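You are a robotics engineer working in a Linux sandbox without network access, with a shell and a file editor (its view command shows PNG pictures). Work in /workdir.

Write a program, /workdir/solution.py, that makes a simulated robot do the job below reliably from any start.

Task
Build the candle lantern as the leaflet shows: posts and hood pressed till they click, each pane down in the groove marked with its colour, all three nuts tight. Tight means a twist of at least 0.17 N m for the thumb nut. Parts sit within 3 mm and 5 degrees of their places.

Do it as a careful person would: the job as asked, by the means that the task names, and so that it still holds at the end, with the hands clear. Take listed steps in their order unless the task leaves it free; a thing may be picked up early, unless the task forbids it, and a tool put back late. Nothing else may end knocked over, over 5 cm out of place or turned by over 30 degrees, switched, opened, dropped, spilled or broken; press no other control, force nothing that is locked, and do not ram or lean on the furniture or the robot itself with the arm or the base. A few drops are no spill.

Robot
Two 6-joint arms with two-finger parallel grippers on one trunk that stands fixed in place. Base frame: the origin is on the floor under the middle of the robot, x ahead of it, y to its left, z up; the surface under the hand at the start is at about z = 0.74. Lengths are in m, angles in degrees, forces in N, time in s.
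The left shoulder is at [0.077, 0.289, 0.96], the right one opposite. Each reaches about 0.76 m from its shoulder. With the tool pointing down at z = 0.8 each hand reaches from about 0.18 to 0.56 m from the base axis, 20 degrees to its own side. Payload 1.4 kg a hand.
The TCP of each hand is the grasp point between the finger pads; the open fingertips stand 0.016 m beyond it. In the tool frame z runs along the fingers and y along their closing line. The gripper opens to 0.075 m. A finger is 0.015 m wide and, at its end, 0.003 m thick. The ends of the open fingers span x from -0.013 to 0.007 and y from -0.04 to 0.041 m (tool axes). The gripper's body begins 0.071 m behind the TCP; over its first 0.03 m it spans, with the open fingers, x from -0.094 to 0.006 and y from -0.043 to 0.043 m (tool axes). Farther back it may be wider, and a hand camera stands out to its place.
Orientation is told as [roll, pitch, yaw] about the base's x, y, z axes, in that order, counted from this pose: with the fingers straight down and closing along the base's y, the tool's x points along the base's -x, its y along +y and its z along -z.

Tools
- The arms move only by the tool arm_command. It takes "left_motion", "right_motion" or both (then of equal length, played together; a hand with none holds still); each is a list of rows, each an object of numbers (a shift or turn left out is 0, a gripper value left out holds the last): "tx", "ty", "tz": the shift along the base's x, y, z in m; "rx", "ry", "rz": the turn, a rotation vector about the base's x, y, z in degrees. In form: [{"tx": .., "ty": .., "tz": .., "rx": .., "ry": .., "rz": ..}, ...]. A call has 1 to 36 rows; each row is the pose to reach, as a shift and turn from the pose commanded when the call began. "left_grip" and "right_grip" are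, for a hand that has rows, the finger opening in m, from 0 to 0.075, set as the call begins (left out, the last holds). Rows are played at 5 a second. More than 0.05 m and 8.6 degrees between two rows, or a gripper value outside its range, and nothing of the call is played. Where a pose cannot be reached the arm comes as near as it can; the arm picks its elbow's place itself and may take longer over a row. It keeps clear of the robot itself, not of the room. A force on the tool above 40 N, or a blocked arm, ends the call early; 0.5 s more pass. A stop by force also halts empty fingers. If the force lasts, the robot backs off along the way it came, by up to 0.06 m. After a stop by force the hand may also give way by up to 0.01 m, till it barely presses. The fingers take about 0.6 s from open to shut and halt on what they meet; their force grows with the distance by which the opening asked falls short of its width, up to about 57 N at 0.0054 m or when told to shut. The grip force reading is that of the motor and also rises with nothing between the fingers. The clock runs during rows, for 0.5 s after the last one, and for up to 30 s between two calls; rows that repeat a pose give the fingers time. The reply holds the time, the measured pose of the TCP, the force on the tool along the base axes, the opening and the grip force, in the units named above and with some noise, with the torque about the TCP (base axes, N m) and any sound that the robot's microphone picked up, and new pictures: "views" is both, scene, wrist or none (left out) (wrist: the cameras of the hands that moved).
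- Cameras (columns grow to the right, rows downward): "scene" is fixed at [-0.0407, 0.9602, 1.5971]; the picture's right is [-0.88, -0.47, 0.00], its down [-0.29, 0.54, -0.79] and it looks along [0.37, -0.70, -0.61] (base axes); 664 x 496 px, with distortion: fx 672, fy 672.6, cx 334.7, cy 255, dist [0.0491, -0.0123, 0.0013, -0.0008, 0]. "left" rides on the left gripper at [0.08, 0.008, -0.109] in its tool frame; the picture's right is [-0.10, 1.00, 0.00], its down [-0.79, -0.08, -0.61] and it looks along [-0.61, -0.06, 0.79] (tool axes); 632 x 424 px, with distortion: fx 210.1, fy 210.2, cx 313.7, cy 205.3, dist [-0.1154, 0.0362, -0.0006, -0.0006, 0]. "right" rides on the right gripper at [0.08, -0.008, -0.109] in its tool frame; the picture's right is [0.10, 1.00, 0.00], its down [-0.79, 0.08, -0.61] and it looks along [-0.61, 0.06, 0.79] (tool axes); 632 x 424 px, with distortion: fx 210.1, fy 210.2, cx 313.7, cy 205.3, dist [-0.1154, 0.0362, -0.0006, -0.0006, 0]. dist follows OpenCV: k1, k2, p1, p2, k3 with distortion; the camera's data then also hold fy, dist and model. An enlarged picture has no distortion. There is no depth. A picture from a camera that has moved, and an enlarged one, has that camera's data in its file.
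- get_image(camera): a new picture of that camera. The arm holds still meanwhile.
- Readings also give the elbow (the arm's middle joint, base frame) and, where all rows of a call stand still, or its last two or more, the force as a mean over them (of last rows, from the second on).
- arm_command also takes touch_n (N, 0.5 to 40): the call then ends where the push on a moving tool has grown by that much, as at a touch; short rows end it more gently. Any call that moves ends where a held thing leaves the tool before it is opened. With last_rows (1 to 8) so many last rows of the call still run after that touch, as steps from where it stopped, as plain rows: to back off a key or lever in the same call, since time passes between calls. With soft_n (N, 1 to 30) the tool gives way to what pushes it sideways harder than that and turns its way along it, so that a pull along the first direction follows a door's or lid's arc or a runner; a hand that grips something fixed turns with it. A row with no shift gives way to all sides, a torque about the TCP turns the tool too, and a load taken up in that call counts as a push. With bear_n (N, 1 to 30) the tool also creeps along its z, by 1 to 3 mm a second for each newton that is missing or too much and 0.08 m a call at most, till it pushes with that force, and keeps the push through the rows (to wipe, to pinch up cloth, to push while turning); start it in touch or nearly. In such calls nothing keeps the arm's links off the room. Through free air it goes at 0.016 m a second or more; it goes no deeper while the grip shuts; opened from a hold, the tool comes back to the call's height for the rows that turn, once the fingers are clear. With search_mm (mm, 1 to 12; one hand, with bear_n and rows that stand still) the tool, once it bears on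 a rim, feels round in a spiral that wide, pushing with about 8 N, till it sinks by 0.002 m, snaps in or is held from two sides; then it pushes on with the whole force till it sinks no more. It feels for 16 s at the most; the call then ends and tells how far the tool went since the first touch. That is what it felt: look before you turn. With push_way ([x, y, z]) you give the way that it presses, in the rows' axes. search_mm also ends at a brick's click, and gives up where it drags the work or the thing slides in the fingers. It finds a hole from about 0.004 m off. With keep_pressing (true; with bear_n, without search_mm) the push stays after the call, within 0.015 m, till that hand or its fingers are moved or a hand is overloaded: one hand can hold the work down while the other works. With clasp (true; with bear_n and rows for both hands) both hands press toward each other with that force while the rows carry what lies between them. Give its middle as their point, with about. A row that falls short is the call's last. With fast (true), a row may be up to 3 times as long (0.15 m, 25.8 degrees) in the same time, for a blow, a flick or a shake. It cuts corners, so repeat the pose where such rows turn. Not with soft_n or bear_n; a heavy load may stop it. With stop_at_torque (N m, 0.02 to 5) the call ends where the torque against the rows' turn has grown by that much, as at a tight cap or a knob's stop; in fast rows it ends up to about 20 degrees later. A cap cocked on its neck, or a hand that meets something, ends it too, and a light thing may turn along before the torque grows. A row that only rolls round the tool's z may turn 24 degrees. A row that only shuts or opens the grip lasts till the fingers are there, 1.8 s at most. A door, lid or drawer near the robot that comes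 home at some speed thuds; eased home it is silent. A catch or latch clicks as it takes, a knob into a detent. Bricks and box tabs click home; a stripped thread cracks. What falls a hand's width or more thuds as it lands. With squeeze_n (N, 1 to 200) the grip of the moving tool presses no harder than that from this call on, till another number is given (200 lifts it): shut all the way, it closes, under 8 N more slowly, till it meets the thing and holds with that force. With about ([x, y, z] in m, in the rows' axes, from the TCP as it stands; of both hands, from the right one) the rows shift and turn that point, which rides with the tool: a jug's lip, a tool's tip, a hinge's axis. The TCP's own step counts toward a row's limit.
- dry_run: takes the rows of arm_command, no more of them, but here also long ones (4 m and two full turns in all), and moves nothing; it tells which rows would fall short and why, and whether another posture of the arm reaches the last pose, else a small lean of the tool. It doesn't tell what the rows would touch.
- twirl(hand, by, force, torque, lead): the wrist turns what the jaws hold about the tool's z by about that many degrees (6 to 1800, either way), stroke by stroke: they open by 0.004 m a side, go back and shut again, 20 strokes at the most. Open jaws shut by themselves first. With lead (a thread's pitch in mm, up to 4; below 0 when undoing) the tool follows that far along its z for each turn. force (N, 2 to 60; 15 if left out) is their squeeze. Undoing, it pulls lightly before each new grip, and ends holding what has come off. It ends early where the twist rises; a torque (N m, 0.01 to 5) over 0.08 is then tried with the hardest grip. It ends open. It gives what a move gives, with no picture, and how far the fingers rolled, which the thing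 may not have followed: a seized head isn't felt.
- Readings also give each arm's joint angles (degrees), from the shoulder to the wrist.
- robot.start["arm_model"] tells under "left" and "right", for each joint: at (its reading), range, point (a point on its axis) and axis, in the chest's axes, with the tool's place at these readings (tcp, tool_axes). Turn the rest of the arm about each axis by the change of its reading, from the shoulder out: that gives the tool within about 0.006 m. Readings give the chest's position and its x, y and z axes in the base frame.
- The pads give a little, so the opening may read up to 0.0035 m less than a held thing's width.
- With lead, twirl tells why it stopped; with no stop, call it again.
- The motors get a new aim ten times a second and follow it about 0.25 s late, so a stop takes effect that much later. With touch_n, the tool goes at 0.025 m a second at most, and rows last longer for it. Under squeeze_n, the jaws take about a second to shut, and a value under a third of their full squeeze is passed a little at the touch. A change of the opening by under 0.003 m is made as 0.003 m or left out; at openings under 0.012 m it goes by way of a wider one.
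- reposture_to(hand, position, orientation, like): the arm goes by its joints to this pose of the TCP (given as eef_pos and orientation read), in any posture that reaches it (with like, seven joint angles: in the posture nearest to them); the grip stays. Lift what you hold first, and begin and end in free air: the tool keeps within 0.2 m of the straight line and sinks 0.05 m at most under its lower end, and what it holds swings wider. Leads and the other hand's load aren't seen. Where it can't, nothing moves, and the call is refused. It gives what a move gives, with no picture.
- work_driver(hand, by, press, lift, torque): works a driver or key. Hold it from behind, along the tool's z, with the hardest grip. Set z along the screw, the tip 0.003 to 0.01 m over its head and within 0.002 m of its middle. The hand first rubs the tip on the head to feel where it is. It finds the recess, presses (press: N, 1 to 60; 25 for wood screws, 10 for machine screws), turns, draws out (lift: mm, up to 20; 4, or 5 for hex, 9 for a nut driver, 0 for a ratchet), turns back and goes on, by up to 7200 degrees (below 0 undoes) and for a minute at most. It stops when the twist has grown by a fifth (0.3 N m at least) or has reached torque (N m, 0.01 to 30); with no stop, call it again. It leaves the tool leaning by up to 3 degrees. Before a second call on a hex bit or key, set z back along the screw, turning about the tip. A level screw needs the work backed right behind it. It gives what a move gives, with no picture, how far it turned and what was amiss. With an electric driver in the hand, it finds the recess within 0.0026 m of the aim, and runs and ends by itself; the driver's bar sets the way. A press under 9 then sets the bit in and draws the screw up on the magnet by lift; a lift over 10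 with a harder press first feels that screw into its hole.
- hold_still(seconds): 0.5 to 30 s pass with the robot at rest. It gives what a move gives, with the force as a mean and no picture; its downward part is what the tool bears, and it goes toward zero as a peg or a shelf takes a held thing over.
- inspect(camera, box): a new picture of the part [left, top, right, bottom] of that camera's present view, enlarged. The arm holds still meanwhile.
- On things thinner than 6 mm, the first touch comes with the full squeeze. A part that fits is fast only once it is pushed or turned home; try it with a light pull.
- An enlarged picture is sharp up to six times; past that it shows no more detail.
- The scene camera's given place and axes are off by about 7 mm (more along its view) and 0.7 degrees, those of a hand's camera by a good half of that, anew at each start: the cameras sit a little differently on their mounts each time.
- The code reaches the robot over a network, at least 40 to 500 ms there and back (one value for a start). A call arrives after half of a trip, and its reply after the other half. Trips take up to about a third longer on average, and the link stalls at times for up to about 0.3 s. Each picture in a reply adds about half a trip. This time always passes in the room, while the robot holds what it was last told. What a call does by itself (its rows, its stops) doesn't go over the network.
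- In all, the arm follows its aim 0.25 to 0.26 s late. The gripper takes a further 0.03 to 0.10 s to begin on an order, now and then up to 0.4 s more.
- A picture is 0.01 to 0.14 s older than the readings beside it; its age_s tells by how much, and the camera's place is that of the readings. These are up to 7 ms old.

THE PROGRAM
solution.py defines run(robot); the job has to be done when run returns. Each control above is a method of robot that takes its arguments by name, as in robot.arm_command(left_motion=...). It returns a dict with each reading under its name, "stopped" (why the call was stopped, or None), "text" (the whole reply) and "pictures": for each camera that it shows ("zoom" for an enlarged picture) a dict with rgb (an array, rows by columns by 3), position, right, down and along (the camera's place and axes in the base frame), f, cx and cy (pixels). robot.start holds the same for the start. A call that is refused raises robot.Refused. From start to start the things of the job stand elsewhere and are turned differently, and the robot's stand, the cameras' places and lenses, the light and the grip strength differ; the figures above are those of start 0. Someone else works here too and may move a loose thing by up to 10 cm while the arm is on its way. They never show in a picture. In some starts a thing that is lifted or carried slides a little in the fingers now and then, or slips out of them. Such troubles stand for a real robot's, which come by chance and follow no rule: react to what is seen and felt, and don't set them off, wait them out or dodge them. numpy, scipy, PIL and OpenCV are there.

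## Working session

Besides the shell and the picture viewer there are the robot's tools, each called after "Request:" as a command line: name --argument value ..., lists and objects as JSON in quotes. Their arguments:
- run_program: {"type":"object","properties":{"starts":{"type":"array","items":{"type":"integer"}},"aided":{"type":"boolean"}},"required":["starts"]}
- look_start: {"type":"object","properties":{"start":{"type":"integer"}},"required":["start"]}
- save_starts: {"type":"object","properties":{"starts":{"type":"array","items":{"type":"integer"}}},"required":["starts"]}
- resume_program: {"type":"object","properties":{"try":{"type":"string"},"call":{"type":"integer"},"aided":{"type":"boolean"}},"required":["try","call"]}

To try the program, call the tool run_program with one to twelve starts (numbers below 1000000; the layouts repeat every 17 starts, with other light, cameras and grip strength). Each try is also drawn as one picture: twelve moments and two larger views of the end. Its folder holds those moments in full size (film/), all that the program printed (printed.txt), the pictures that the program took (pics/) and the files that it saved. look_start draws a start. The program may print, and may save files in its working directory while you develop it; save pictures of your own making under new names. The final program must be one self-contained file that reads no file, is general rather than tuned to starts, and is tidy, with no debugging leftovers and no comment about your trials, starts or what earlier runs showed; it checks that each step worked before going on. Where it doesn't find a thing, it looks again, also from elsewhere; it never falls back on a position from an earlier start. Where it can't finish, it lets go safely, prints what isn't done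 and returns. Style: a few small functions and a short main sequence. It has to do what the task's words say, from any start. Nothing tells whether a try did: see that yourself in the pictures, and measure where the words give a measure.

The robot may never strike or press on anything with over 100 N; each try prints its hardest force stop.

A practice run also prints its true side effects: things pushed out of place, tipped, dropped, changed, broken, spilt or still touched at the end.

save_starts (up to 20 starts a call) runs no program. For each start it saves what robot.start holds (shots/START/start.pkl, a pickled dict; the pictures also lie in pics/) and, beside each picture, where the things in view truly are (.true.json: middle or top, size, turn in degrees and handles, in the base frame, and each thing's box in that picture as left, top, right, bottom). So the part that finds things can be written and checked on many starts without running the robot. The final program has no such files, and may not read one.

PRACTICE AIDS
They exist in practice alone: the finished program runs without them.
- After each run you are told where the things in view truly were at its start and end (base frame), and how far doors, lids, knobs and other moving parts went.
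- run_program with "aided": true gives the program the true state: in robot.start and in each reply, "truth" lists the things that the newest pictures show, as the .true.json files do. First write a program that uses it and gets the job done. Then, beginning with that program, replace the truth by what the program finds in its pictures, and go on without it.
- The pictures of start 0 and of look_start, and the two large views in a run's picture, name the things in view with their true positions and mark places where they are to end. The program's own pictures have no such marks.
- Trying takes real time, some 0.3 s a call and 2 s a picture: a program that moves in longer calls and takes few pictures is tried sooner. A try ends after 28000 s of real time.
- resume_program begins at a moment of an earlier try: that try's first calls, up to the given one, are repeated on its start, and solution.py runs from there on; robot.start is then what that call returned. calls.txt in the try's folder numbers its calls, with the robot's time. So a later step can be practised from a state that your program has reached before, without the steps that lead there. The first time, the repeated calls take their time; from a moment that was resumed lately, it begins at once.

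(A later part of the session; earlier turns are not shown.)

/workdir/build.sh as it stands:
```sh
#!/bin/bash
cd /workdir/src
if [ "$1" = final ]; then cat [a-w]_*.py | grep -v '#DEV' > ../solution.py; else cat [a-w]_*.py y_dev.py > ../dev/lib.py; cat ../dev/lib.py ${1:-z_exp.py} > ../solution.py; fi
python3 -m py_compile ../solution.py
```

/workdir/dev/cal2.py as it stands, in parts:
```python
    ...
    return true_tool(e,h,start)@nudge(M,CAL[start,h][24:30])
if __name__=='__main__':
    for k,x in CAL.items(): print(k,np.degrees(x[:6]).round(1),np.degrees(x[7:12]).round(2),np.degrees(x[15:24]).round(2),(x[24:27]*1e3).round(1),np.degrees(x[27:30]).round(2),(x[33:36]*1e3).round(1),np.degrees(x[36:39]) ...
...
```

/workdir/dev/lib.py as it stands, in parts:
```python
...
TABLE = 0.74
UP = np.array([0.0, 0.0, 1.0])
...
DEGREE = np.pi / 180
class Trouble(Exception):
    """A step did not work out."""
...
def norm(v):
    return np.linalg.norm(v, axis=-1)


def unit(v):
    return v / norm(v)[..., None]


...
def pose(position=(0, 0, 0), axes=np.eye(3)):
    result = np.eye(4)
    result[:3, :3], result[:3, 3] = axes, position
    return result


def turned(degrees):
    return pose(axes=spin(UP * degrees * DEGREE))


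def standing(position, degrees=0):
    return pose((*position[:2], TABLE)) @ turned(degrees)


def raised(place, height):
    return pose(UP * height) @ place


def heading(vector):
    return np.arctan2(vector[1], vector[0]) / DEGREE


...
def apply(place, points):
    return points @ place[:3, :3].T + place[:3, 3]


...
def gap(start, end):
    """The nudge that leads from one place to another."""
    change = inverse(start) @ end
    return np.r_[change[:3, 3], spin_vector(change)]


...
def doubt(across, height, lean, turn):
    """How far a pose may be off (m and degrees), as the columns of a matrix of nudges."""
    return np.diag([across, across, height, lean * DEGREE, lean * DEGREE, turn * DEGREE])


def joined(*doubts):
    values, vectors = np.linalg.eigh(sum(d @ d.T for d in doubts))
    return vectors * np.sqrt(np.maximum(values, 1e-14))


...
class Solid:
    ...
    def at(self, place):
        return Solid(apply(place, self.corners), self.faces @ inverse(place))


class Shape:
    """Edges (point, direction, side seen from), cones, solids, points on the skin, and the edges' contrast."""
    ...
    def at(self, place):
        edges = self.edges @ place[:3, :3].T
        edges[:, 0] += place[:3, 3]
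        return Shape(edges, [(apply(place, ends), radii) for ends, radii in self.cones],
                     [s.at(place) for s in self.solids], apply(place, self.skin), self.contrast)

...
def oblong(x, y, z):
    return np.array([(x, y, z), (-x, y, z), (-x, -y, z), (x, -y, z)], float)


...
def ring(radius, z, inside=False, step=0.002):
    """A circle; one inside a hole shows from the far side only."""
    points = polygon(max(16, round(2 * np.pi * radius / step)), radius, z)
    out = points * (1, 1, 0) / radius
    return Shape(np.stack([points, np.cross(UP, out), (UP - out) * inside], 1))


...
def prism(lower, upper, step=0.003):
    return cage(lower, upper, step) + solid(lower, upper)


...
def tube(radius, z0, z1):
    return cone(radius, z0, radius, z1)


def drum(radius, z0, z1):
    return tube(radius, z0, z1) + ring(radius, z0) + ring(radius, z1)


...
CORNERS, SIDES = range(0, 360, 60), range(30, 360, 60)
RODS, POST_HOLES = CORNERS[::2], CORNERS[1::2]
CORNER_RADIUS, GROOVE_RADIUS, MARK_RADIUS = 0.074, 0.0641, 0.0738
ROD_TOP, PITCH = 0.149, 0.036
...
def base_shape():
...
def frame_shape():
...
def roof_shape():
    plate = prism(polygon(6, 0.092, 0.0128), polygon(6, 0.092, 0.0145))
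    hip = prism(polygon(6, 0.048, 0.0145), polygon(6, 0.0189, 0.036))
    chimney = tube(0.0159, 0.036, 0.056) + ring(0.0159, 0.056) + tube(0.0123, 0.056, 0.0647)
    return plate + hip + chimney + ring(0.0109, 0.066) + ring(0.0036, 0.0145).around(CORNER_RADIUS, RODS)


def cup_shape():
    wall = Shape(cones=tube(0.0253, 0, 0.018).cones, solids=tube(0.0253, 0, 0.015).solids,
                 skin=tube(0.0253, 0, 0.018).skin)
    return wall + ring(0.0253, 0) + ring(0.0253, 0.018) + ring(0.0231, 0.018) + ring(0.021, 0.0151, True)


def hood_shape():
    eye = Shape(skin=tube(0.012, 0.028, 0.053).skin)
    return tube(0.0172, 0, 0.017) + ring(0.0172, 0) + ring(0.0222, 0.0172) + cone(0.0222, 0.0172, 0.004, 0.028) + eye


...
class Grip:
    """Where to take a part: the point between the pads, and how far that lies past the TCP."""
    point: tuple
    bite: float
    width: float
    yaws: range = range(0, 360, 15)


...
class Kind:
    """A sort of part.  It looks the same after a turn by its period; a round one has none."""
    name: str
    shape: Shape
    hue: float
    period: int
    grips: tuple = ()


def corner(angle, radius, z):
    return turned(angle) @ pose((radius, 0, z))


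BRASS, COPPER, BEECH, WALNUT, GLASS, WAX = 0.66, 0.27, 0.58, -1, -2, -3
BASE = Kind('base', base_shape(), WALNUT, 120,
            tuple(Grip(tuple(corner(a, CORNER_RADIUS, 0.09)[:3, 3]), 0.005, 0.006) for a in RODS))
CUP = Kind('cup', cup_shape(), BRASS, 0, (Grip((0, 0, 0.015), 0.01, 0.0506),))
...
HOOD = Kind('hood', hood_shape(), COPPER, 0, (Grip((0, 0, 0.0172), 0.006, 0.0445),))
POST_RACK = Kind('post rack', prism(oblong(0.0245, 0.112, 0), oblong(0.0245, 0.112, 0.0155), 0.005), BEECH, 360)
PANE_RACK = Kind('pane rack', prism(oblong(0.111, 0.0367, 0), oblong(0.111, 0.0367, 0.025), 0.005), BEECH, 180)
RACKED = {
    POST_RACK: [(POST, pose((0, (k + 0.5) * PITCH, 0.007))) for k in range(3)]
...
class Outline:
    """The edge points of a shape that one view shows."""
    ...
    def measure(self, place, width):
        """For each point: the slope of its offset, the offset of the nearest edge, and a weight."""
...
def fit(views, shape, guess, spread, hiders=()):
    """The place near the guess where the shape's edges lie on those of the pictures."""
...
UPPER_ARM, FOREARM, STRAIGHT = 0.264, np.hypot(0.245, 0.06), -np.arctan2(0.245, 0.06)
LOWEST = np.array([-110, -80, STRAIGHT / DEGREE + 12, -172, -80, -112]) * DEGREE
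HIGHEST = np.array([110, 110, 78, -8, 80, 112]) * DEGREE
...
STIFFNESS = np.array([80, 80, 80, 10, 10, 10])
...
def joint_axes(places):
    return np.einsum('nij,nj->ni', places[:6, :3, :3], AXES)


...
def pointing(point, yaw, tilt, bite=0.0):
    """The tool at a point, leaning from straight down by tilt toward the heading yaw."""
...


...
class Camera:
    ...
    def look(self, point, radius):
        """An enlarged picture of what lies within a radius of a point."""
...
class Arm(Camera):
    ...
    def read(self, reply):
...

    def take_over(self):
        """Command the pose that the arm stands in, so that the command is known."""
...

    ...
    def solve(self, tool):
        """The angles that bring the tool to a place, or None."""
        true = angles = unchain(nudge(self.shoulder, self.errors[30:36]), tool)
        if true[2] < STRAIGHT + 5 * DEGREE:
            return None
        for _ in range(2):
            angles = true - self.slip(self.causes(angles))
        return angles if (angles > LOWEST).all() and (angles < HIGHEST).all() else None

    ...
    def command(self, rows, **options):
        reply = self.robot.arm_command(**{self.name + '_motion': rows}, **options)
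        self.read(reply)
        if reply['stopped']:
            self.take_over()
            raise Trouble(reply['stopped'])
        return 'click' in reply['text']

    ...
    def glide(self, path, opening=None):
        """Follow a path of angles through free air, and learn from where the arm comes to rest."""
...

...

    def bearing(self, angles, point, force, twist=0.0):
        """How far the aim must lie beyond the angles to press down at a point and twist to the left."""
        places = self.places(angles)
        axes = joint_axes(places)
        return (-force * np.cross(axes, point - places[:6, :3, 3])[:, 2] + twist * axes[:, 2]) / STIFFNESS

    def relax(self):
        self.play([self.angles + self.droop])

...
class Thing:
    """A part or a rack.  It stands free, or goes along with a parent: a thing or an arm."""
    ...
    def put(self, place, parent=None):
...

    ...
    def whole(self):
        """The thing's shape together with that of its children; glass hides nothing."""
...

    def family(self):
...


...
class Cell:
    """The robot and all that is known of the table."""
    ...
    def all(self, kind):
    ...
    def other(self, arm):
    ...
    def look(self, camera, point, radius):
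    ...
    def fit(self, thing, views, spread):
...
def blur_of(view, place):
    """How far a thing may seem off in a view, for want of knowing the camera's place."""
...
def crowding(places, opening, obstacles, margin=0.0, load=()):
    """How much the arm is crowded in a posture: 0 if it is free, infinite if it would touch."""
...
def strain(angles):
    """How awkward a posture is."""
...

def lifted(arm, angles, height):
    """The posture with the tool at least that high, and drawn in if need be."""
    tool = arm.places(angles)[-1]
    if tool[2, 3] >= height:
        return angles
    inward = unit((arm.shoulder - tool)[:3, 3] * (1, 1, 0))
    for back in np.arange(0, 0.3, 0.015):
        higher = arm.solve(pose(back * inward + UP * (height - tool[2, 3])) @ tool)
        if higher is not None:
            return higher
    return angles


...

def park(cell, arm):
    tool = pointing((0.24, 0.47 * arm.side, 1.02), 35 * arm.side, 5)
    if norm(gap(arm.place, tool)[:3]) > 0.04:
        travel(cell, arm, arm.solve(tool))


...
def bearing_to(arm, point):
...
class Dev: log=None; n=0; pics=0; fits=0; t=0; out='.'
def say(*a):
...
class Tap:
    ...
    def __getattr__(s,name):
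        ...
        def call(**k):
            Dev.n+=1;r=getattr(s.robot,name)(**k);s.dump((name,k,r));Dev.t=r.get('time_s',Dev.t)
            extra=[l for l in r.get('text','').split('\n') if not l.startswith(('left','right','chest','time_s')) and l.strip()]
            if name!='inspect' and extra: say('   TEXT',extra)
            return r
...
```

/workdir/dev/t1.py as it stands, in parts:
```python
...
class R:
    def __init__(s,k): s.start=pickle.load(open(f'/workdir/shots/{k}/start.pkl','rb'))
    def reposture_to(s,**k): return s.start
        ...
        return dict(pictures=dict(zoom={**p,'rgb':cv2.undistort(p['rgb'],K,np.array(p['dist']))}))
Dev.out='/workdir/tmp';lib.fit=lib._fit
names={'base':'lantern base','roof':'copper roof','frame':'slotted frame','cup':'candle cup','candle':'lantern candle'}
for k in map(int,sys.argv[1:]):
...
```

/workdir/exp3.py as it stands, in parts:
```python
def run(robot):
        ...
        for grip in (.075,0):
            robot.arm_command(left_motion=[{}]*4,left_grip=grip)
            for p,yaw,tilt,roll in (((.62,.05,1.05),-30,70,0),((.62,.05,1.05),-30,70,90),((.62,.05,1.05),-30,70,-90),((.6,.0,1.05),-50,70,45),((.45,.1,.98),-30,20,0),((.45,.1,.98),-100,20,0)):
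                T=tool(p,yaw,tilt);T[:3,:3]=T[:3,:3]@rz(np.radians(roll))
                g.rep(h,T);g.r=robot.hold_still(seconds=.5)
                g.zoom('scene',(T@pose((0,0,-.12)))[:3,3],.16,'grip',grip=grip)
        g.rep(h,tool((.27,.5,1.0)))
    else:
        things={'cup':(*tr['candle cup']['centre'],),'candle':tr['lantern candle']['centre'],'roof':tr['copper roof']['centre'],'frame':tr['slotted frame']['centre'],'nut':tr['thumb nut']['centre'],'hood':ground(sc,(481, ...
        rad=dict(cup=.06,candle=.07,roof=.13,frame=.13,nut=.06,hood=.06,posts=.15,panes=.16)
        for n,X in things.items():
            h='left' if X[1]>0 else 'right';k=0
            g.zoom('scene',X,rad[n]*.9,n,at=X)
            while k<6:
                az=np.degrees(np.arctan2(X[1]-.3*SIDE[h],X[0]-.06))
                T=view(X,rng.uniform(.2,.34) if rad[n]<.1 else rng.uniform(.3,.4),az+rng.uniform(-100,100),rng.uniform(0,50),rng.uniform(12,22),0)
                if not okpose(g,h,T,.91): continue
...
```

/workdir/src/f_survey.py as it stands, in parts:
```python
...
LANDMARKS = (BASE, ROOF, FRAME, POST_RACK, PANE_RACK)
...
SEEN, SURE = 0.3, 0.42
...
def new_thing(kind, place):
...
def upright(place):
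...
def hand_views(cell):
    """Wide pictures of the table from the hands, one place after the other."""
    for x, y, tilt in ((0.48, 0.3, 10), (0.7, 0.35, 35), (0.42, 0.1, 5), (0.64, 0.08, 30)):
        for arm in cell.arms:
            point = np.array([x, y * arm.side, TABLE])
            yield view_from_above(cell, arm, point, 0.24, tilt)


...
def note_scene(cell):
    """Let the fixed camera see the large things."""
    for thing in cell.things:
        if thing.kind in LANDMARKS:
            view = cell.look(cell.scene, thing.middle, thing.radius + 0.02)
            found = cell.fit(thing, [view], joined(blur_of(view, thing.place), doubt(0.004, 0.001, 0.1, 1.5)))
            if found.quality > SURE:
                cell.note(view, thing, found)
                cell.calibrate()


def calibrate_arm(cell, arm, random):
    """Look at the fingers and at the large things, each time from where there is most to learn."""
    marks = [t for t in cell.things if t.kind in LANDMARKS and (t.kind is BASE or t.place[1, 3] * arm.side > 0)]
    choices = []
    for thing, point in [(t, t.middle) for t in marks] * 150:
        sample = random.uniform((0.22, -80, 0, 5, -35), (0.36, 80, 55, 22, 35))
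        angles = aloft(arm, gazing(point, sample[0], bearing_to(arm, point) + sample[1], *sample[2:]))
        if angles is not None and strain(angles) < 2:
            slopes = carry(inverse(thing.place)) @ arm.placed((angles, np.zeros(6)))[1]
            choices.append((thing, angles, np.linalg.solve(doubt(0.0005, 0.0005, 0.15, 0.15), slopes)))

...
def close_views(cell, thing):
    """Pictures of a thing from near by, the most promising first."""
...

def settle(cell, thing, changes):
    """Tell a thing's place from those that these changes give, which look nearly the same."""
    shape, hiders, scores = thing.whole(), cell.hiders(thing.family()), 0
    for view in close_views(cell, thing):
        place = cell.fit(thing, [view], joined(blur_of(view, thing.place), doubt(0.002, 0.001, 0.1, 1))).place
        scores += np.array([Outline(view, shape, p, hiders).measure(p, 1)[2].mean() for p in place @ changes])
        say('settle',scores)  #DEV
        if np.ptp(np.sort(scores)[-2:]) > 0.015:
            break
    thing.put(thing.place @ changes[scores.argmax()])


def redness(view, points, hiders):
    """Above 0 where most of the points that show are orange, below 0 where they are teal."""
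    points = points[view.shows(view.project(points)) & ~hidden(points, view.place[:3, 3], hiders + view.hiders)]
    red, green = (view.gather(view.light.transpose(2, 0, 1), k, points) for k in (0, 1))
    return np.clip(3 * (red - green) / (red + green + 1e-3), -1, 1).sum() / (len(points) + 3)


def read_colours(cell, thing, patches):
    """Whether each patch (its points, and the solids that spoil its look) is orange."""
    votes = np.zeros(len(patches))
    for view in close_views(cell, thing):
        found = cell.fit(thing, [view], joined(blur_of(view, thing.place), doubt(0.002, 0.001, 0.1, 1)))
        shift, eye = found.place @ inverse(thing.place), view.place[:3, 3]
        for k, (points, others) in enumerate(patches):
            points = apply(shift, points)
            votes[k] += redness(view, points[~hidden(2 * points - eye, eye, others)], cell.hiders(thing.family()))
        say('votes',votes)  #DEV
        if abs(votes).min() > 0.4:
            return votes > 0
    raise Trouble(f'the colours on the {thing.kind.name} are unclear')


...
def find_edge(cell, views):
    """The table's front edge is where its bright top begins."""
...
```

```bash
cd /workdir; cat > dev/ed.py <<'E'
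def sub(path,a,b,n=1):
    path='/workdir/src/'+path;s=open(path).read()
    assert a in s,(path,a)
    open(path,'w').write(s.replace(a,b,n))
def cut(path,a,b,new):
    "replace from marker a up to (not including) marker b"
    path='/workdir/src/'+path;s=open(path).read();i=s.index(a);j=s.index(b,i+1) if b else len(s)
    open(path,'w').write(s[:i]+new+s[j:])
E
cd dev; python3 - <<'E'
from ed import *
D='d_arm.py'
sub(D,"LOWEST = np.array([-110, -80, STRAIGHT / DEGREE + 12, -172, -80, -112]) * DEGREE","LOWEST = np.array([-110, -50, STRAIGHT / DEGREE + 14, -172, -80, -112]) * DEGREE")
sub(D,"""        if true[2] < STRAIGHT + 5 * DEGREE:
            return None
""","""        near_trunk = true[1] < 0 and -UPPER_ARM * np.sin(true[1]) * np.sin(true[0]) * self.side > 0.07
        if near_trunk or (true < LOWEST - 0.1).any() or (true > HIGHEST + 0.1).any():
            return None
""")
sub(D,"""        if reply['stopped']:
            self.take_over()
            raise Trouble(reply['stopped'])
""","""        if reply['stopped'] or 'out of reach' in reply['text']:
            self.take_over()
            raise Trouble(reply['stopped'] or 'the arm falls short')
""")
cut(D,"    def bearing(self","    def relax",'''    def bearing(self, angles, point, force, twist=0.0):
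        """How far the aim must lie beyond the angles to give a force at a point, and a twist to the left."""
        places = self.places(angles)
        axes = joint_axes(places)
        return (np.cross(axes, point - places[:6, :3, 3]) @ force + twist * axes[:, 2]) / STIFFNESS

''')
sub('y_dev.py',"if not l.startswith(('left','right','chest','time_s')) and l.strip()]","if not l.startswith(('left_','right_','chest','time_s')) and l.strip() and 'allow a turn' not in l]")
E_='e_cell.py'
cut(E_,"def lifted(","def park(",'''def ascent(arm, angles):
    """Postures from this one upward, drawn in where the arm must."""
    tool, path = arm.places(angles)[-1], [angles]
    inward = unit((arm.shoulder - tool)[:3, 3] * (1, 1, 0))
    while tool[2, 3] < TABLE + 0.4:
        for step in (UP, unit(2 * UP + inward), unit(UP + inward), unit(UP + 2 * inward), inward):
            higher = arm.solve(pose(0.016 * step) @ tool)
            if higher is not None:
                break
        else:
            break
        tool = pose(0.016 * step) @ tool
        path.append(higher)
    return path


def joint_line(arm, start, end):
    change = gap(arm.places(start)[-1], arm.places(end)[-1])
    count = int(max(norm(change[:3]) / 0.03, norm(change[3:]) / (7 * DEGREE), abs(end - start).max() / 0.15)) + 1
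    return np.linspace(start, end, count + 1)


def travel(cell, arm, angles, opening=None):
    """Go up, across and down to a posture, as high as it takes to clear everything."""
    obstacles = np.r_[cell.obstacles(arm.children), cell.other(arm).shape().skin[::3]]
    load = [body.at(thing.local) for thing in arm.children for body in thing.kind.shape.solids]
    width, routes = max(arm.opening, opening or 0), []
    up, down = ascent(arm, arm.angles), ascent(arm, angles)
    heights = [np.array([arm.places(a)[-1, 2, 3] for a in path[:-1]]) for path in (up, down)]

    def tightness(posture, margin):
        return min(crowding(arm.places(posture), width, obstacles, margin, load), 100)

    upright_cost = functools.lru_cache(None)(lambda k, n: tightness((up, down)[k][n], 0))
    for height in np.arange(TABLE, TABLE + 0.43, 0.032):
        rise, fall = (int((h < height).sum()) for h in heights)
        across = joint_line(arm, up[rise], down[fall])
        tight = sum(tightness(posture, 0.014) for posture in np.linspace(across[0], across[-1], 2 * len(across)))
        passed = sum(upright_cost(k, n) for k, count in enumerate((rise, fall)) for n in range(2, count))
        routes.append((tight + passed + 0.03 * (rise + fall), [*up[1:rise + 1], *across, across[-1], *down[fall::-1]]))
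        if tight < 0.2:
            break
    cost, path = min(routes, key=lambda route: route[0])
    say(f'travel {arm.name} cost {cost:.2f} rows {len(path)} of {len(routes)}')  #DEV
    if cost >= 100:
        raise Trouble('no free way')
    arm.glide(path, opening)


''')
F='f_survey.py'
sub(F,"marks = [t for t in cell.things if t.kind in LANDMARKS and (t.kind is BASE or t.place[1, 3] * arm.side > 0)]",
"marks = cell.all(BASE) + [t for t in cell.things if t.kind in (ROOF, FRAME, POST_RACK) and t.place[1, 3] * arm.side > 0]")
sub(F,"        if thing.kind in LANDMARKS:\n            view = cell.look(cell.scene","        if thing.kind in (BASE, ROOF, FRAME, POST_RACK):\n            view = cell.look(cell.scene")
sub(F,"np.clip(3 * (red - green) / (red + green + 1e-3), -1, 1).sum()","np.clip(3 * (red - green) / (red + green + 1e-3) - 0.3, -0.7, 0.7).sum()")
sub(F,"if abs(votes).min() > 0.4:","if abs(votes).min() > 0.3:")
cut(F,"def settle(","def redness",'''def settle(cell, thing, changes):
    """Tell a thing's place from those that these changes give, which look nearly the same."""
    shape, hiders, scores = thing.whole(), cell.hiders(thing.family()), np.zeros(len(changes))
    for view in close_views(cell, thing):
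        found = cell.fit(thing, [view], joined(blur_of(view, thing.place), doubt(0.008, 0.001, 0.1, 2)))
        if found.quality > SEEN:
            thing.put(upright(found.place))
            scores += [Outline(view, shape, p, hiders).measure(p, 1)[2].mean() for p in found.place @ changes]
        say('settle',scores)  #DEV
        if np.ptp(np.sort(scores)[-2:]) > 0.015:
            return thing.put(thing.place @ changes[scores.argmax()])
    raise Trouble(f'it is unclear how the {thing.kind.name} stands')


''')
B='b_shapes.py'
sub(B,"    yaws: range = range(0, 360, 15)","    yaws: tuple = (0,)")
sub(B,'''    """A sort of part.  It looks the same after a turn by its period; a round one has none."""
    name: str
    shape: Shape
    hue: float
    period: int
    grips: tuple = ()
''','''    """A sort of part.  It looks the same after a turn by its period; a round one has none.

    On the way to its seat it must be lined up at each of the mouths (heights above the seat).
    """
    name: str
    shape: Shape
    hue: float
    period: int
    grip: Grip = None
    mouths: tuple = ()
    clicks: bool = False

    def turns(self):
        return [turned(a) for a in range(0, 360, self.period or 15)]
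''')
cut(B,"BASE = Kind(","POST_RACK = Kind",'''BASE = Kind('base', base_shape(), WALNUT, 120, Grip((CORNER_RADIUS, 0, 0.08), 0.005, 0.006, range(0, 360, 15)))
CUP = Kind('cup', cup_shape(), BRASS, 0, Grip((0, 0, 0.016), 0.01, 0.0506), (0.008,))
CANDLE = Kind('candle', candle_shape(), WAX, 0, Grip((0, 0, 0.048), 0.005, 0.04), (0.016,))
SLEEVE = Kind('sleeve', drum(0.00644, 0, 0.096) + ring(0.0055, 0.096), BRASS, 0,
              Grip((0, 0, 0.084), 0.005, 0.013), (0.133,))
POST = Kind('post', post_shape(), BRASS, 0, Grip((0, 0, 0.093), 0.005, 0.013), (0.009,), True)
FRAME = Kind('frame', frame_shape(), WALNUT, 60, Grip((0, 0.0668, 0.008), 0.009, 0.0257, (0, 180)), (0.037, 0.01))
PANE = Kind('pane', prism(oblong(0.0015, 0.026, 0), oblong(0.0015, 0.026, 0.125)), GLASS, 180,
            Grip((0, 0, 0.123), 0.011, 0.003, (90,)), (0.117, 0.009))
ROOF = Kind('roof', roof_shape(), COPPER, 120, Grip((0, 0, 0.051), 0.007, 0.032, range(0, 120, 15)), (0.0122,))
NUT = Kind('nut', nut_shape(), BRASS, 0, Grip((0, 0, 0.011), 0.01, 0.025), (0.0105,))
HOOD = Kind('hood', hood_shape(), COPPER, 0, Grip((0, 0, 0.0172), 0.006, 0.0445), (0.012,), True)
''')
sub(B,"def hood_shape():",'''def candle_shape():
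    body = tube(0.0198, 0.001, 0.0605) + ring(0.0198, 0.001) + ring(0.0188, 0.062)
    return Shape(contrast=0.035) + body + tube(0.001, 0.062, 0.07)


def post_shape():
    return tube(0.0044, 0.001, 0.009) + drum(0.00644, 0.009, 0.105) + tube(0.0029, 0.105, 0.1135) + ring(0.0018, 0.115)


def nut_shape():
    return tube(0.0123, 0.0045, 0.013) + ring(0.0123, 0.0045) + ring(0.0119, 0.014) + ring(0.0038, 0.014)


def hood_shape():''')
sub(B,"RACKED = {",'''SEATS = {
    CUP: [pose((0, 0, 0.008))],
    CANDLE: [pose((0, 0, 0.01))],
    SLEEVE: [corner(a, CORNER_RADIUS, 0.016) for a in RODS],
    POST: [corner(a, CORNER_RADIUS, 0.007) for a in POST_HOLES],
    FRAME: [pose((0, 0, 0.112))],
    PANE: [corner(a, GROOVE_RADIUS, 0.007) for a in SIDES],
    ROOF: [pose((0, 0, 0.124))],
    NUT: [corner(a, CORNER_RADIUS, 0.1385) for a in RODS],
    HOOD: [pose((0, 0, 0.178))]}
RACKED = {''')
E
cat > ../src/g_plan.py <<'E'
# ---------------------------------------------------------------- choosing arms, grips and places

TILTS = (10, 18, 26, 34, 42, 50, 57, 63)
HOVER = 0.012


@dataclass
class Plan:
    """An arm, the tool's place in the part's axes, and the part's places at the start and the end."""
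    cost: float
    arm: Arm = None
    hold: np.ndarray = None
    start: np.ndarray = None
    end: np.ndarray = None


def holds(kind):
    grip = kind.grip
    return [(tilt, pointing(grip.point, yaw, tilt, grip.bite)) for tilt in TILTS for yaw in grip.yaws]


def easiest(arm, places, hold, rise, opening, obstacles):
    """The cost of the place where the hand gets best at a part and can rise with it, and that place."""
    options, best = [], (np.inf, None)
    for place in places:
        high = arm.solve(raised(place @ hold, rise))
        low = high if high is None else arm.solve(place @ hold)
        if low is not None:
            options.append(((strain(high) + strain(low)) / 2, place, (low, (low + high) / 2, high)))
    for cost, place, postures in sorted(options, key=lambda option: option[0]):
        for posture in postures:
            if cost < best[0]:
                cost += crowding(arm.places(posture), opening, obstacles)
        if cost < best[0]:
            best = cost, place
    return best


def plan(cell, thing, ends, rise, arms=None):
    """The best way to bring a thing to one of the ends, coming down there by rise."""
    kind, best = thing.kind, Plan(np.inf)
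    starts, ends = thing.place @ kind.turns(), [end @ turn for end in ends for turn in kind.turns()]
    here, there = cell.obstacles(), cell.obstacles([thing])
    for (tilt, hold), arm in itertools.product(holds(kind), arms or cell.arms):
        cost = (tilt / 40) ** 2
        if cost < best.cost:
            taking, start = easiest(arm, starts, hold, 0.035, kind.grip.width + 0.02, here)
            if cost + taking < best.cost:
                putting, end = easiest(arm, ends, hold, rise, kind.grip.width + 0.012, there)
                if cost + taking + putting < best.cost:
                    best = Plan(cost + taking + putting, arm, hold, start, end)
    return best


E
../build.sh
cat > world.py <<'E'
from lib import *
import lib,json
class R:
    def __init__(s,k): s.start=pickle.load(open(f'/workdir/shots/{k}/start.pkl','rb'))
    def reposture_to(s,**k): return s.start
    def inspect(s,camera,box):
        p=s.start['pictures'][camera];K=np.array([[p['f'],0,p['cx']],[0,p['f'],p['cy']],[0,0,1]])
        return dict(pictures=dict(zoom={**p,'rgb':cv2.undistort(p['rgb'],K,np.array(p['dist']))}))
Dev.out='/workdir/tmp'
def world(k):
    cell=Cell(R(k));T={}
    for c in ('scene','left','right'):
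        for t in json.load(open(f'/workdir/shots/{k}/pics/000_{c}.true.json'))['things']: T[t['name'],tuple(t['centre'])]=t
    g=lambda n:[t for (m,_),t in T.items() if n in m]
    for n,kind,off in (('lantern base',BASE,0),('copper roof',ROOF,0),('slotted frame',FRAME,0),('candle cup',CUP,0),('lantern candle',CANDLE,0),('thumb nut',NUT,0)):
        for t in g(n): cell.things.append(Thing(kind,standing(t['centre'],t['yaw']+off)))
    P=np.array([t['centre'] for t in g('pane')]);assert len(P)==6
    cell.things+=new_thing(PANE_RACK,standing(P.mean(0),g('pane')[0]['yaw']+90)).family()
    S=np.array([t['centre'] for t in g('sleeve')]);yaw=g('sleeve')[0]['yaw']+90;assert len(S)==3
    cell.things+=new_thing(POST_RACK,standing(S.mean(0),yaw)@pose((0,1.5*PITCH,0))).family()
    find_edge(cell,[cell.look(c,np.array([.4,0,.74]),1) for c in (cell.scene,*cell.arms)])
    return cell
if __name__=='__main__':
  for k in range(17):
    try: c=world(k)
    except AssertionError: print(k,'?');continue
    sk=lambda kind:apply(c.all(kind)[0].place,kind.shape.skin)
    a,b=sk(PANE_RACK),sk(POST_RACK)
    print(k,'edge %.3f'%c.edge,'gap y %.3f %.3f'%(b[:,1].max(),a[:,1].min()),'rack x',a[a[:,1].argmin(),0].round(2),b[b[:,1].argmax(),0].round(2),*[(n.name,c.all(n)[0].place[:2,3].round(2).tolist()) for n in (BASE,ROOF,FRAME,CUP,CANDLE) if c.all(n)])
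E
python3 world.py
```

```text
0 edge 0.298 gap y -0.089 0.161 rack x 0.36 0.36 ('base', [0.54, 0.03]) ('roof', [0.63, -0.22]) ('frame', [0.58, 0.29]) ('cup', [0.46, -0.34]) ('candle', [0.4, 0.43])
1 edge 0.286 gap y -0.094 0.177 rack x 0.37 0.37 ('base', [0.52, 0.05]) ('roof', [0.63, -0.23]) ('frame', [0.6, 0.28]) ('cup', [0.42, -0.41]) ('candle', [0.55, 0.51])
2 edge 0.346 gap y -0.077 0.193 rack x 0.45 0.48 ('base', [0.57, 0.07]) ('roof', [0.65, -0.15]) ('frame', [0.69, 0.28]) ('cup', [0.72, -0.32]) ('candle', [0.39, 0.28])
3 edge 0.346 gap y -0.018 0.225 rack x 0.44 0.46 ('base', [0.57, 0.09]) ('roof', [0.63, -0.15]) ('frame', [0.67, 0.33]) ('cup', [0.53, -0.39]) ('candle', [0.64, 0.52])
4 edge 0.336 gap y -0.075 0.166 rack x 0.45 0.45 ('base', [0.54, 0.03]) ('roof', [0.66, -0.2]) ('frame', [0.61, 0.29]) ('cup', [0.67, -0.37]) ('candle', [0.78, 0.4])
5 edge 0.352 gap y -0.152 0.127 rack x 0.47 0.49 ('base', [0.53, -0.02]) ('roof', [0.61, -0.23]) ('frame', [0.65, 0.24]) ('cup', [0.77, -0.42]) ('candle', [0.68, 0.42])
6 edge 0.348 gap y -0.066 0.201 rack x 0.45 0.51 ('base', [0.57, 0.09]) ('roof', [0.69, -0.13]) ('frame', [0.68, 0.3]) ('cup', [0.52, -0.38]) ('candle', [0.52, 0.48])
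7 edge 0.364 gap y -0.151 0.152 rack x 0.49 0.47 ('base', [0.56, -0.01]) ('roof', [0.64, -0.25]) ('frame', [0.66, 0.25]) ('cup', [0.43, -0.09]) ('candle', [0.51, 0.46])
8 edge 0.358 gap y -0.053 0.218 rack x 0.51 0.45 ('base', [0.65, 0.06]) ('roof', [0.62, -0.22]) ('frame', [0.65, 0.31]) ('cup', [0.4, -0.39]) ('candle', [0.67, 0.55])
9 edge 0.354 gap y -0.071 0.222 rack x 0.44 0.46 ('base', [0.52, 0.08]) ('roof', [0.67, -0.17]) ('frame', [0.64, 0.29]) ('cup', [0.66, -0.38]) ('candle', [0.63, 0.44])
10 edge 0.350 gap y -0.011 0.202 rack x 0.38 0.46 ('base', [0.67, 0.1]) ('roof', [0.66, -0.13]) ('frame', [0.62, 0.34]) ('cup', [0.74, -0.3]) ('candle', [0.56, 0.51])
11 edge 0.290 gap y -0.122 0.162 rack x 0.37 0.44 ('base', [0.53, 0.03]) ('roof', [0.56, -0.2]) ('frame', [0.63, 0.28]) ('cup', [0.62, -0.45]) ('candle', [0.63, 0.45])
12 edge 0.282 gap y -0.094 0.188 rack x 0.4 0.38 ('base', [0.52, 0.03]) ('roof', [0.55, -0.2]) ('frame', [0.62, 0.32]) ('cup', [0.52, -0.46]) ('candle', [0.59, 0.45])
13 edge 0.356 gap y -0.037 0.176 rack x 0.41 0.46 ('base', [0.61, 0.07]) ('roof', [0.67, -0.15]) ('frame', [0.66, 0.3]) ('cup', [0.62, -0.3]) ('candle', [0.64, 0.51])
14 edge 0.356 gap y -0.057 0.263 rack x 0.53 0.44 ('base', [0.56, 0.06]) ('roof', [0.68, -0.17]) ('frame', [0.66, 0.27]) ('cup', [0.68, -0.38]) ('candle', [0.74, 0.48])
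15 edge 0.342 gap y -0.081 0.213 rack x 0.5 0.47 ('base', [0.55, 0.06]) ('roof', [0.66, -0.17]) ('frame', [0.66, 0.32]) ('cup', [0.64, -0.35]) ('candle', [0.65, 0.5])
16 edge 0.240 gap y -0.143 0.162 rack x 0.38 0.38 ('base', [0.54, 0.06]) ('roof', [0.54, -0.16]) ('frame', [0.65, 0.29]) ('cup', [0.59, -0.35]) ('candle', [0.69, 0.44])
```

```bash
cd /workdir/dev; cat > s1.py <<'E'
from world import *
cell=Cell(R(0));L,Rr=cell.arms
def cost(arm,kind,end,rise,tmax=70):
    best=99,0
    for tilt,hold in holds(kind):
        if tilt>tmax: break
        for t in kind.turns():
            if kind.period==0 and abs((heading((end@t)[:3,0])-bearing_to(arm,end[:3,3])+180)%360-180)>35: continue
            a=arm.solve(raised(end@t@hold,rise));b=a if a is None else arm.solve(end@t@hold)
            if b is not None: best=min(best,((tilt/40)**2+(strain(a)+strain(b))/2,tilt))
    return best
def stroke(arm,end,tilt):
    p=apply(end,np.array(NUT.grip.point));b=bearing_to(arm,p)
    return 15*sum(arm.solve(pointing(p+.012*UP,b+y,tilt,.01)) is not None for y in range(-120,121,15))
for x in map(float,sys.argv[1:]):
  for y in (0,.05,.1):
    for h in range(0,120,15):
        B=standing((x,y),h);o=f'{x} {y} {h:3d} '
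        for arm,kind in ((L,PANE),(Rr,SLEEVE),(Rr,POST)):
            c=[cost(arm,kind,B@s,kind.mouths[0]+HOVER) for s in SEATS[kind]];o+=f' {kind.name} %4.1f/%d'%max(c)
        o+=' nut '+str([max((stroke(a,B@s,t),-t) for a in (L,Rr) for t in (15,22,30,38)) for s in SEATS[NUT]]).replace(' ','')
        print(o)
E
python3 s1.py .435 > ../tmp/o1 & python3 s1.py .405 > ../tmp/o2; wait; cat ../tmp/o1; grep ' 0.05 ' ../tmp/o2
```

```text
0.435 0   0  pane 99.0/0 sleeve  0.8/34 post  0.4/26 nut [(135,-38),(225,-15),(225,-15)]
0.435 0  15  pane 99.0/0 sleeve  0.9/34 post  0.4/26 nut [(135,-30),(225,-15),(225,-15)]
0.435 0  30  pane 99.0/0 sleeve  1.0/34 post  0.4/26 nut [(165,-38),(225,-15),(225,-15)]
0.435 0  45  pane 99.0/0 sleeve  1.0/34 post  0.4/26 nut [(165,-22),(225,-15),(195,-15)]
0.435 0  60  pane 99.0/0 sleeve  0.9/34 post  0.4/26 nut [(165,-15),(225,-15),(165,-15)]
0.435 0  75  pane 99.0/0 sleeve  0.8/34 post  0.4/26 nut [(195,-15),(225,-15),(165,-22)]
0.435 0  90  pane 99.0/0 sleeve  0.7/34 post  0.5/26 nut [(225,-15),(225,-15),(165,-38)]
0.435 0 105  pane 99.0/0 sleeve  0.7/34 post  0.5/26 nut [(225,-15),(225,-15),(135,-30)]
0.435 0.05   0  pane 99.0/0 sleeve  1.1/42 post  0.7/34 nut [(165,-38),(225,-15),(225,-15)]
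0.435 0.05  15  pane 99.0/0 sleeve  1.2/42 post  0.7/34 nut [(165,-30),(225,-15),(195,-15)]
0.435 0.05  30  pane  3.2/57 sleeve  1.2/42 post  0.7/34 nut [(165,-15),(225,-15),(195,-15)]
0.435 0.05  45  pane 99.0/0 sleeve  1.3/42 post  0.5/26 nut [(195,-15),(225,-15),(165,-15)]
0.435 0.05  60  pane 99.0/0 sleeve  1.2/42 post  0.7/34 nut [(195,-15),(225,-15),(165,-30)]
0.435 0.05  75  pane 99.0/0 sleeve  1.1/42 post  0.7/34 nut [(225,-15),(225,-15),(135,-30)]
0.435 0.05  90  pane  3.2/57 sleeve  1.1/42 post  0.7/34 nut [(225,-15),(225,-15),(135,-30)]
0.435 0.05 105  pane 99.0/0 sleeve  1.1/34 post  0.7/34 nut [(225,-15),(225,-15),(135,-30)]
0.435 0.1   0  pane 99.0/0 sleeve  1.6/50 post  1.1/42 nut [(165,-22),(225,-15),(225,-15)]
0.435 0.1  15  pane 99.0/0 sleeve  1.6/50 post  1.1/42 nut [(165,-15),(225,-15),(225,-15)]
0.435 0.1  30  pane  1.8/42 sleeve  1.6/50 post  1.1/42 nut [(195,-15),(225,-15),(195,-15)]
0.435 0.1  45  pane 99.0/0 sleeve  1.7/50 post  0.8/34 nut [(195,-15),(225,-15),(165,-15)]
0.435 0.1  60  pane 99.0/0 sleeve  1.6/50 post  1.0/34 nut [(225,-15),(225,-15),(165,-22)]
0.435 0.1  75  pane 99.0/0 sleeve  1.6/50 post  1.1/42 nut [(225,-15),(225,-15),(165,-22)]
0.435 0.1  90  pane  1.8/42 sleeve  1.6/50 post  1.1/42 nut [(225,-15),(225,-15),(165,-30)]
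0.435 0.1 105  pane 99.0/0 sleeve  1.4/42 post  1.1/42 nut [(225,-15),(225,-15),(165,-22)]
0.405 0.05   0  pane 99.0/0 sleeve  0.9/34 post  0.6/26 nut [(165,-15),(225,-15),(225,-15)]
0.405 0.05  15  pane 99.0/0 sleeve  1.1/34 post  0.5/26 nut [(165,-15),(225,-15),(225,-15)]
0.405 0.05  30  pane  3.1/57 sleeve  1.1/42 post  0.4/26 nut [(195,-15),(225,-15),(225,-15)]
0.405 0.05  45  pane 99.0/0 sleeve  1.1/42 post  0.4/26 nut [(225,-15),(225,-15),(195,-15)]
0.405 0.05  60  pane 99.0/0 sleeve  1.1/42 post  0.4/26 nut [(225,-15),(225,-15),(165,-15)]
0.405 0.05  75  pane 99.0/0 sleeve  1.1/42 post  0.5/26 nut [(225,-15),(225,-15),(165,-22)]
0.405 0.05  90  pane  3.1/57 sleeve  0.9/34 post  0.6/26 nut [(225,-15),(225,-15),(165,-30)]
0.405 0.05 105  pane 99.0/0 sleeve  0.7/34 post  0.7/26 nut [(225,-15),(225,-15),(165,-22)]
```

```bash
cd /workdir/dev; python3 - <<'E'
import sys;sys.argv=['']
exec(open('s1.py').read())
for x,y in ((.435,0),(.435,.05),(.435,.09),(.39,0.03),(.39,.06)):
  for h in (0,10,20,30,40,50):
    B=standing((x,y),h)
    f=lambda c:'   -   ' if c[0]>50 else '%4.1f/%d'%c
    print(x,y,'%2d'%h,' L',' '.join(f(cost(L,PANE,B@s,.117+.008)) for s in SEATS[PANE]),'  R',' '.join(f(cost(Rr,PANE,B@s,.117+.008)) for s in SEATS[PANE]))
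E
```

```text
0.435 0  0  L  0.8/34  0.3/18    -     0.4/18  1.4/42    -      R    -     1.4/42  0.4/18    -     0.3/18  0.8/34
0.435 0 10  L  0.6/26  0.3/18  0.7/26  0.4/26  2.0/42    -      R    -     0.9/34  0.3/18    -     0.3/18  1.0/34
0.435 0 20  L  0.5/26  0.3/18  0.6/26  0.4/26  3.2/57  3.8/63   R    -     0.8/34  0.3/18    -     0.4/26  1.5/42
0.435 0 30  L  0.4/26  0.7/26  0.3/18  0.6/26    -     2.2/50   R    -     0.6/26  0.3/18  0.7/26  0.4/26  2.2/50
0.435 0 40  L  0.4/26    -     0.3/18  0.8/34    -     1.5/42   R  3.2/57  0.4/26  0.6/26  0.3/18  0.5/26  3.8/63
0.435 0 50  L  0.3/18    -     0.3/18  0.9/34    -     1.0/34   R  2.0/42  0.4/26  0.7/26  0.3/18  0.6/26    -   
0.435 0.05  0  L  0.6/26  0.2/18    -     0.2/18  0.9/26    -      R    -     2.2/50  0.6/26    -     0.5/26  1.0/34
0.435 0.05 10  L  0.5/26  0.2/18  0.7/26  0.2/18  1.1/34    -      R    -     1.5/42  0.5/26    -     0.5/26  1.3/42
0.435 0.05 20  L  0.4/18  0.3/18  0.3/18  0.2/18  1.7/42  3.9/63   R    -     1.2/42  0.5/26    -     0.5/26  1.9/42
0.435 0.05 30  L  0.3/18  0.3/18  0.3/18  0.4/18  3.2/57  1.9/42   R    -     0.9/34  0.6/26  1.7/42  0.6/26  2.6/50
0.435 0.05 40  L  0.2/18  0.7/26  0.2/18  0.4/26    -     1.2/34   R    -     0.7/34  0.6/26  1.0/34  0.7/34  4.0/63
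0.435 0.05 50  L  0.2/18    -     0.2/18  0.5/26    -     0.9/34   R  3.3/57  0.7/34  1.1/34  0.6/26  0.8/34    -   
0.435 0.09  0  L  0.5/26  0.1/10    -     0.1/10  0.5/26    -      R    -     3.2/57  0.8/34  3.8/63  0.9/34  1.2/42
0.435 0.09 10  L  0.4/18  0.1/10    -     0.2/18  0.7/26    -      R    -     2.2/50  0.8/34    -     0.8/34  1.6/42
0.435 0.09 20  L  0.2/18  0.1/10  0.4/18  0.2/18  1.0/34    -      R    -     1.8/50  0.8/34    -     0.8/34  2.0/50
0.435 0.09 30  L  0.2/18  0.1/10  0.1/10  0.2/18  1.7/42  1.8/42   R    -     1.2/42  0.9/34    -     0.8/34  2.9/57
0.435 0.09 40  L  0.2/18  0.4/18  0.1/10  0.2/18    -     1.1/34   R    -     1.1/42  1.0/34  1.7/42  0.8/34    -   
0.435 0.09 50  L  0.2/18  0.8/26  0.1/10  0.4/18    -     0.7/26   R    -     0.9/34  1.3/34  1.1/34  1.1/34    -   
0.39 0.03  0  L  0.3/18  0.1/10    -     0.2/18  0.6/26    -      R    -     1.5/42  0.3/18  1.2/34  0.2/18  0.5/26
0.39 0.03 10  L  0.2/18  0.1/10  0.4/18  0.2/18  1.0/34    -      R    -     1.0/34  0.2/18    -     0.2/18  0.8/34
0.39 0.03 20  L  0.2/18  0.1/10  0.1/10  0.2/18  1.7/42  1.7/42   R    -     0.8/34  0.2/18    -     0.2/18  1.0/34
0.39 0.03 30  L  0.2/18  0.4/18  0.1/10  0.2/18    -     1.1/34   R    -     0.5/26  0.2/18  1.2/34  0.3/18  1.5/42
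0.39 0.03 40  L  0.2/18  0.8/26  0.1/10  0.3/18    -     0.7/26   R  4.1/63  0.4/26  0.3/18  0.3/18  0.4/26  2.3/50
0.39 0.03 50  L  0.1/10    -     0.1/10  0.5/26    -     0.5/26   R  2.3/50  0.4/26  0.3/18  0.3/18  0.4/26  4.1/63
0.39 0.06  0  L  0.2/18  0.1/10    -     0.1/10  0.5/26    -      R    -     2.1/50  0.4/26  1.1/34  0.3/18  0.8/34
0.39 0.06 10  L  0.2/18  0.1/10  0.2/10  0.1/10  0.6/26    -      R    -     1.4/42  0.4/26    -     0.4/18  0.9/34
0.39 0.06 20  L  0.2/18  0.1/10  0.1/10  0.2/18  1.1/34  1.7/42   R    -     1.0/34  0.4/18    -     0.4/26  1.3/34
0.39 0.06 30  L  0.1/10  0.1/10  0.1/10  0.2/18  2.4/50  1.0/34   R    -     0.8/34  0.3/18    -     0.4/26  1.7/42
0.39 0.06 40  L  0.1/10  0.2/10  0.1/10  0.2/18    -     0.6/26   R    -     0.7/26  0.3/18  0.7/26  0.4/26  2.5/50
0.39 0.06 50  L  0.1/10    -     0.1/10  0.3/18    -     0.4/18   R  3.2/57  0.5/26  0.6/26  0.6/26  0.5/26    -   
```

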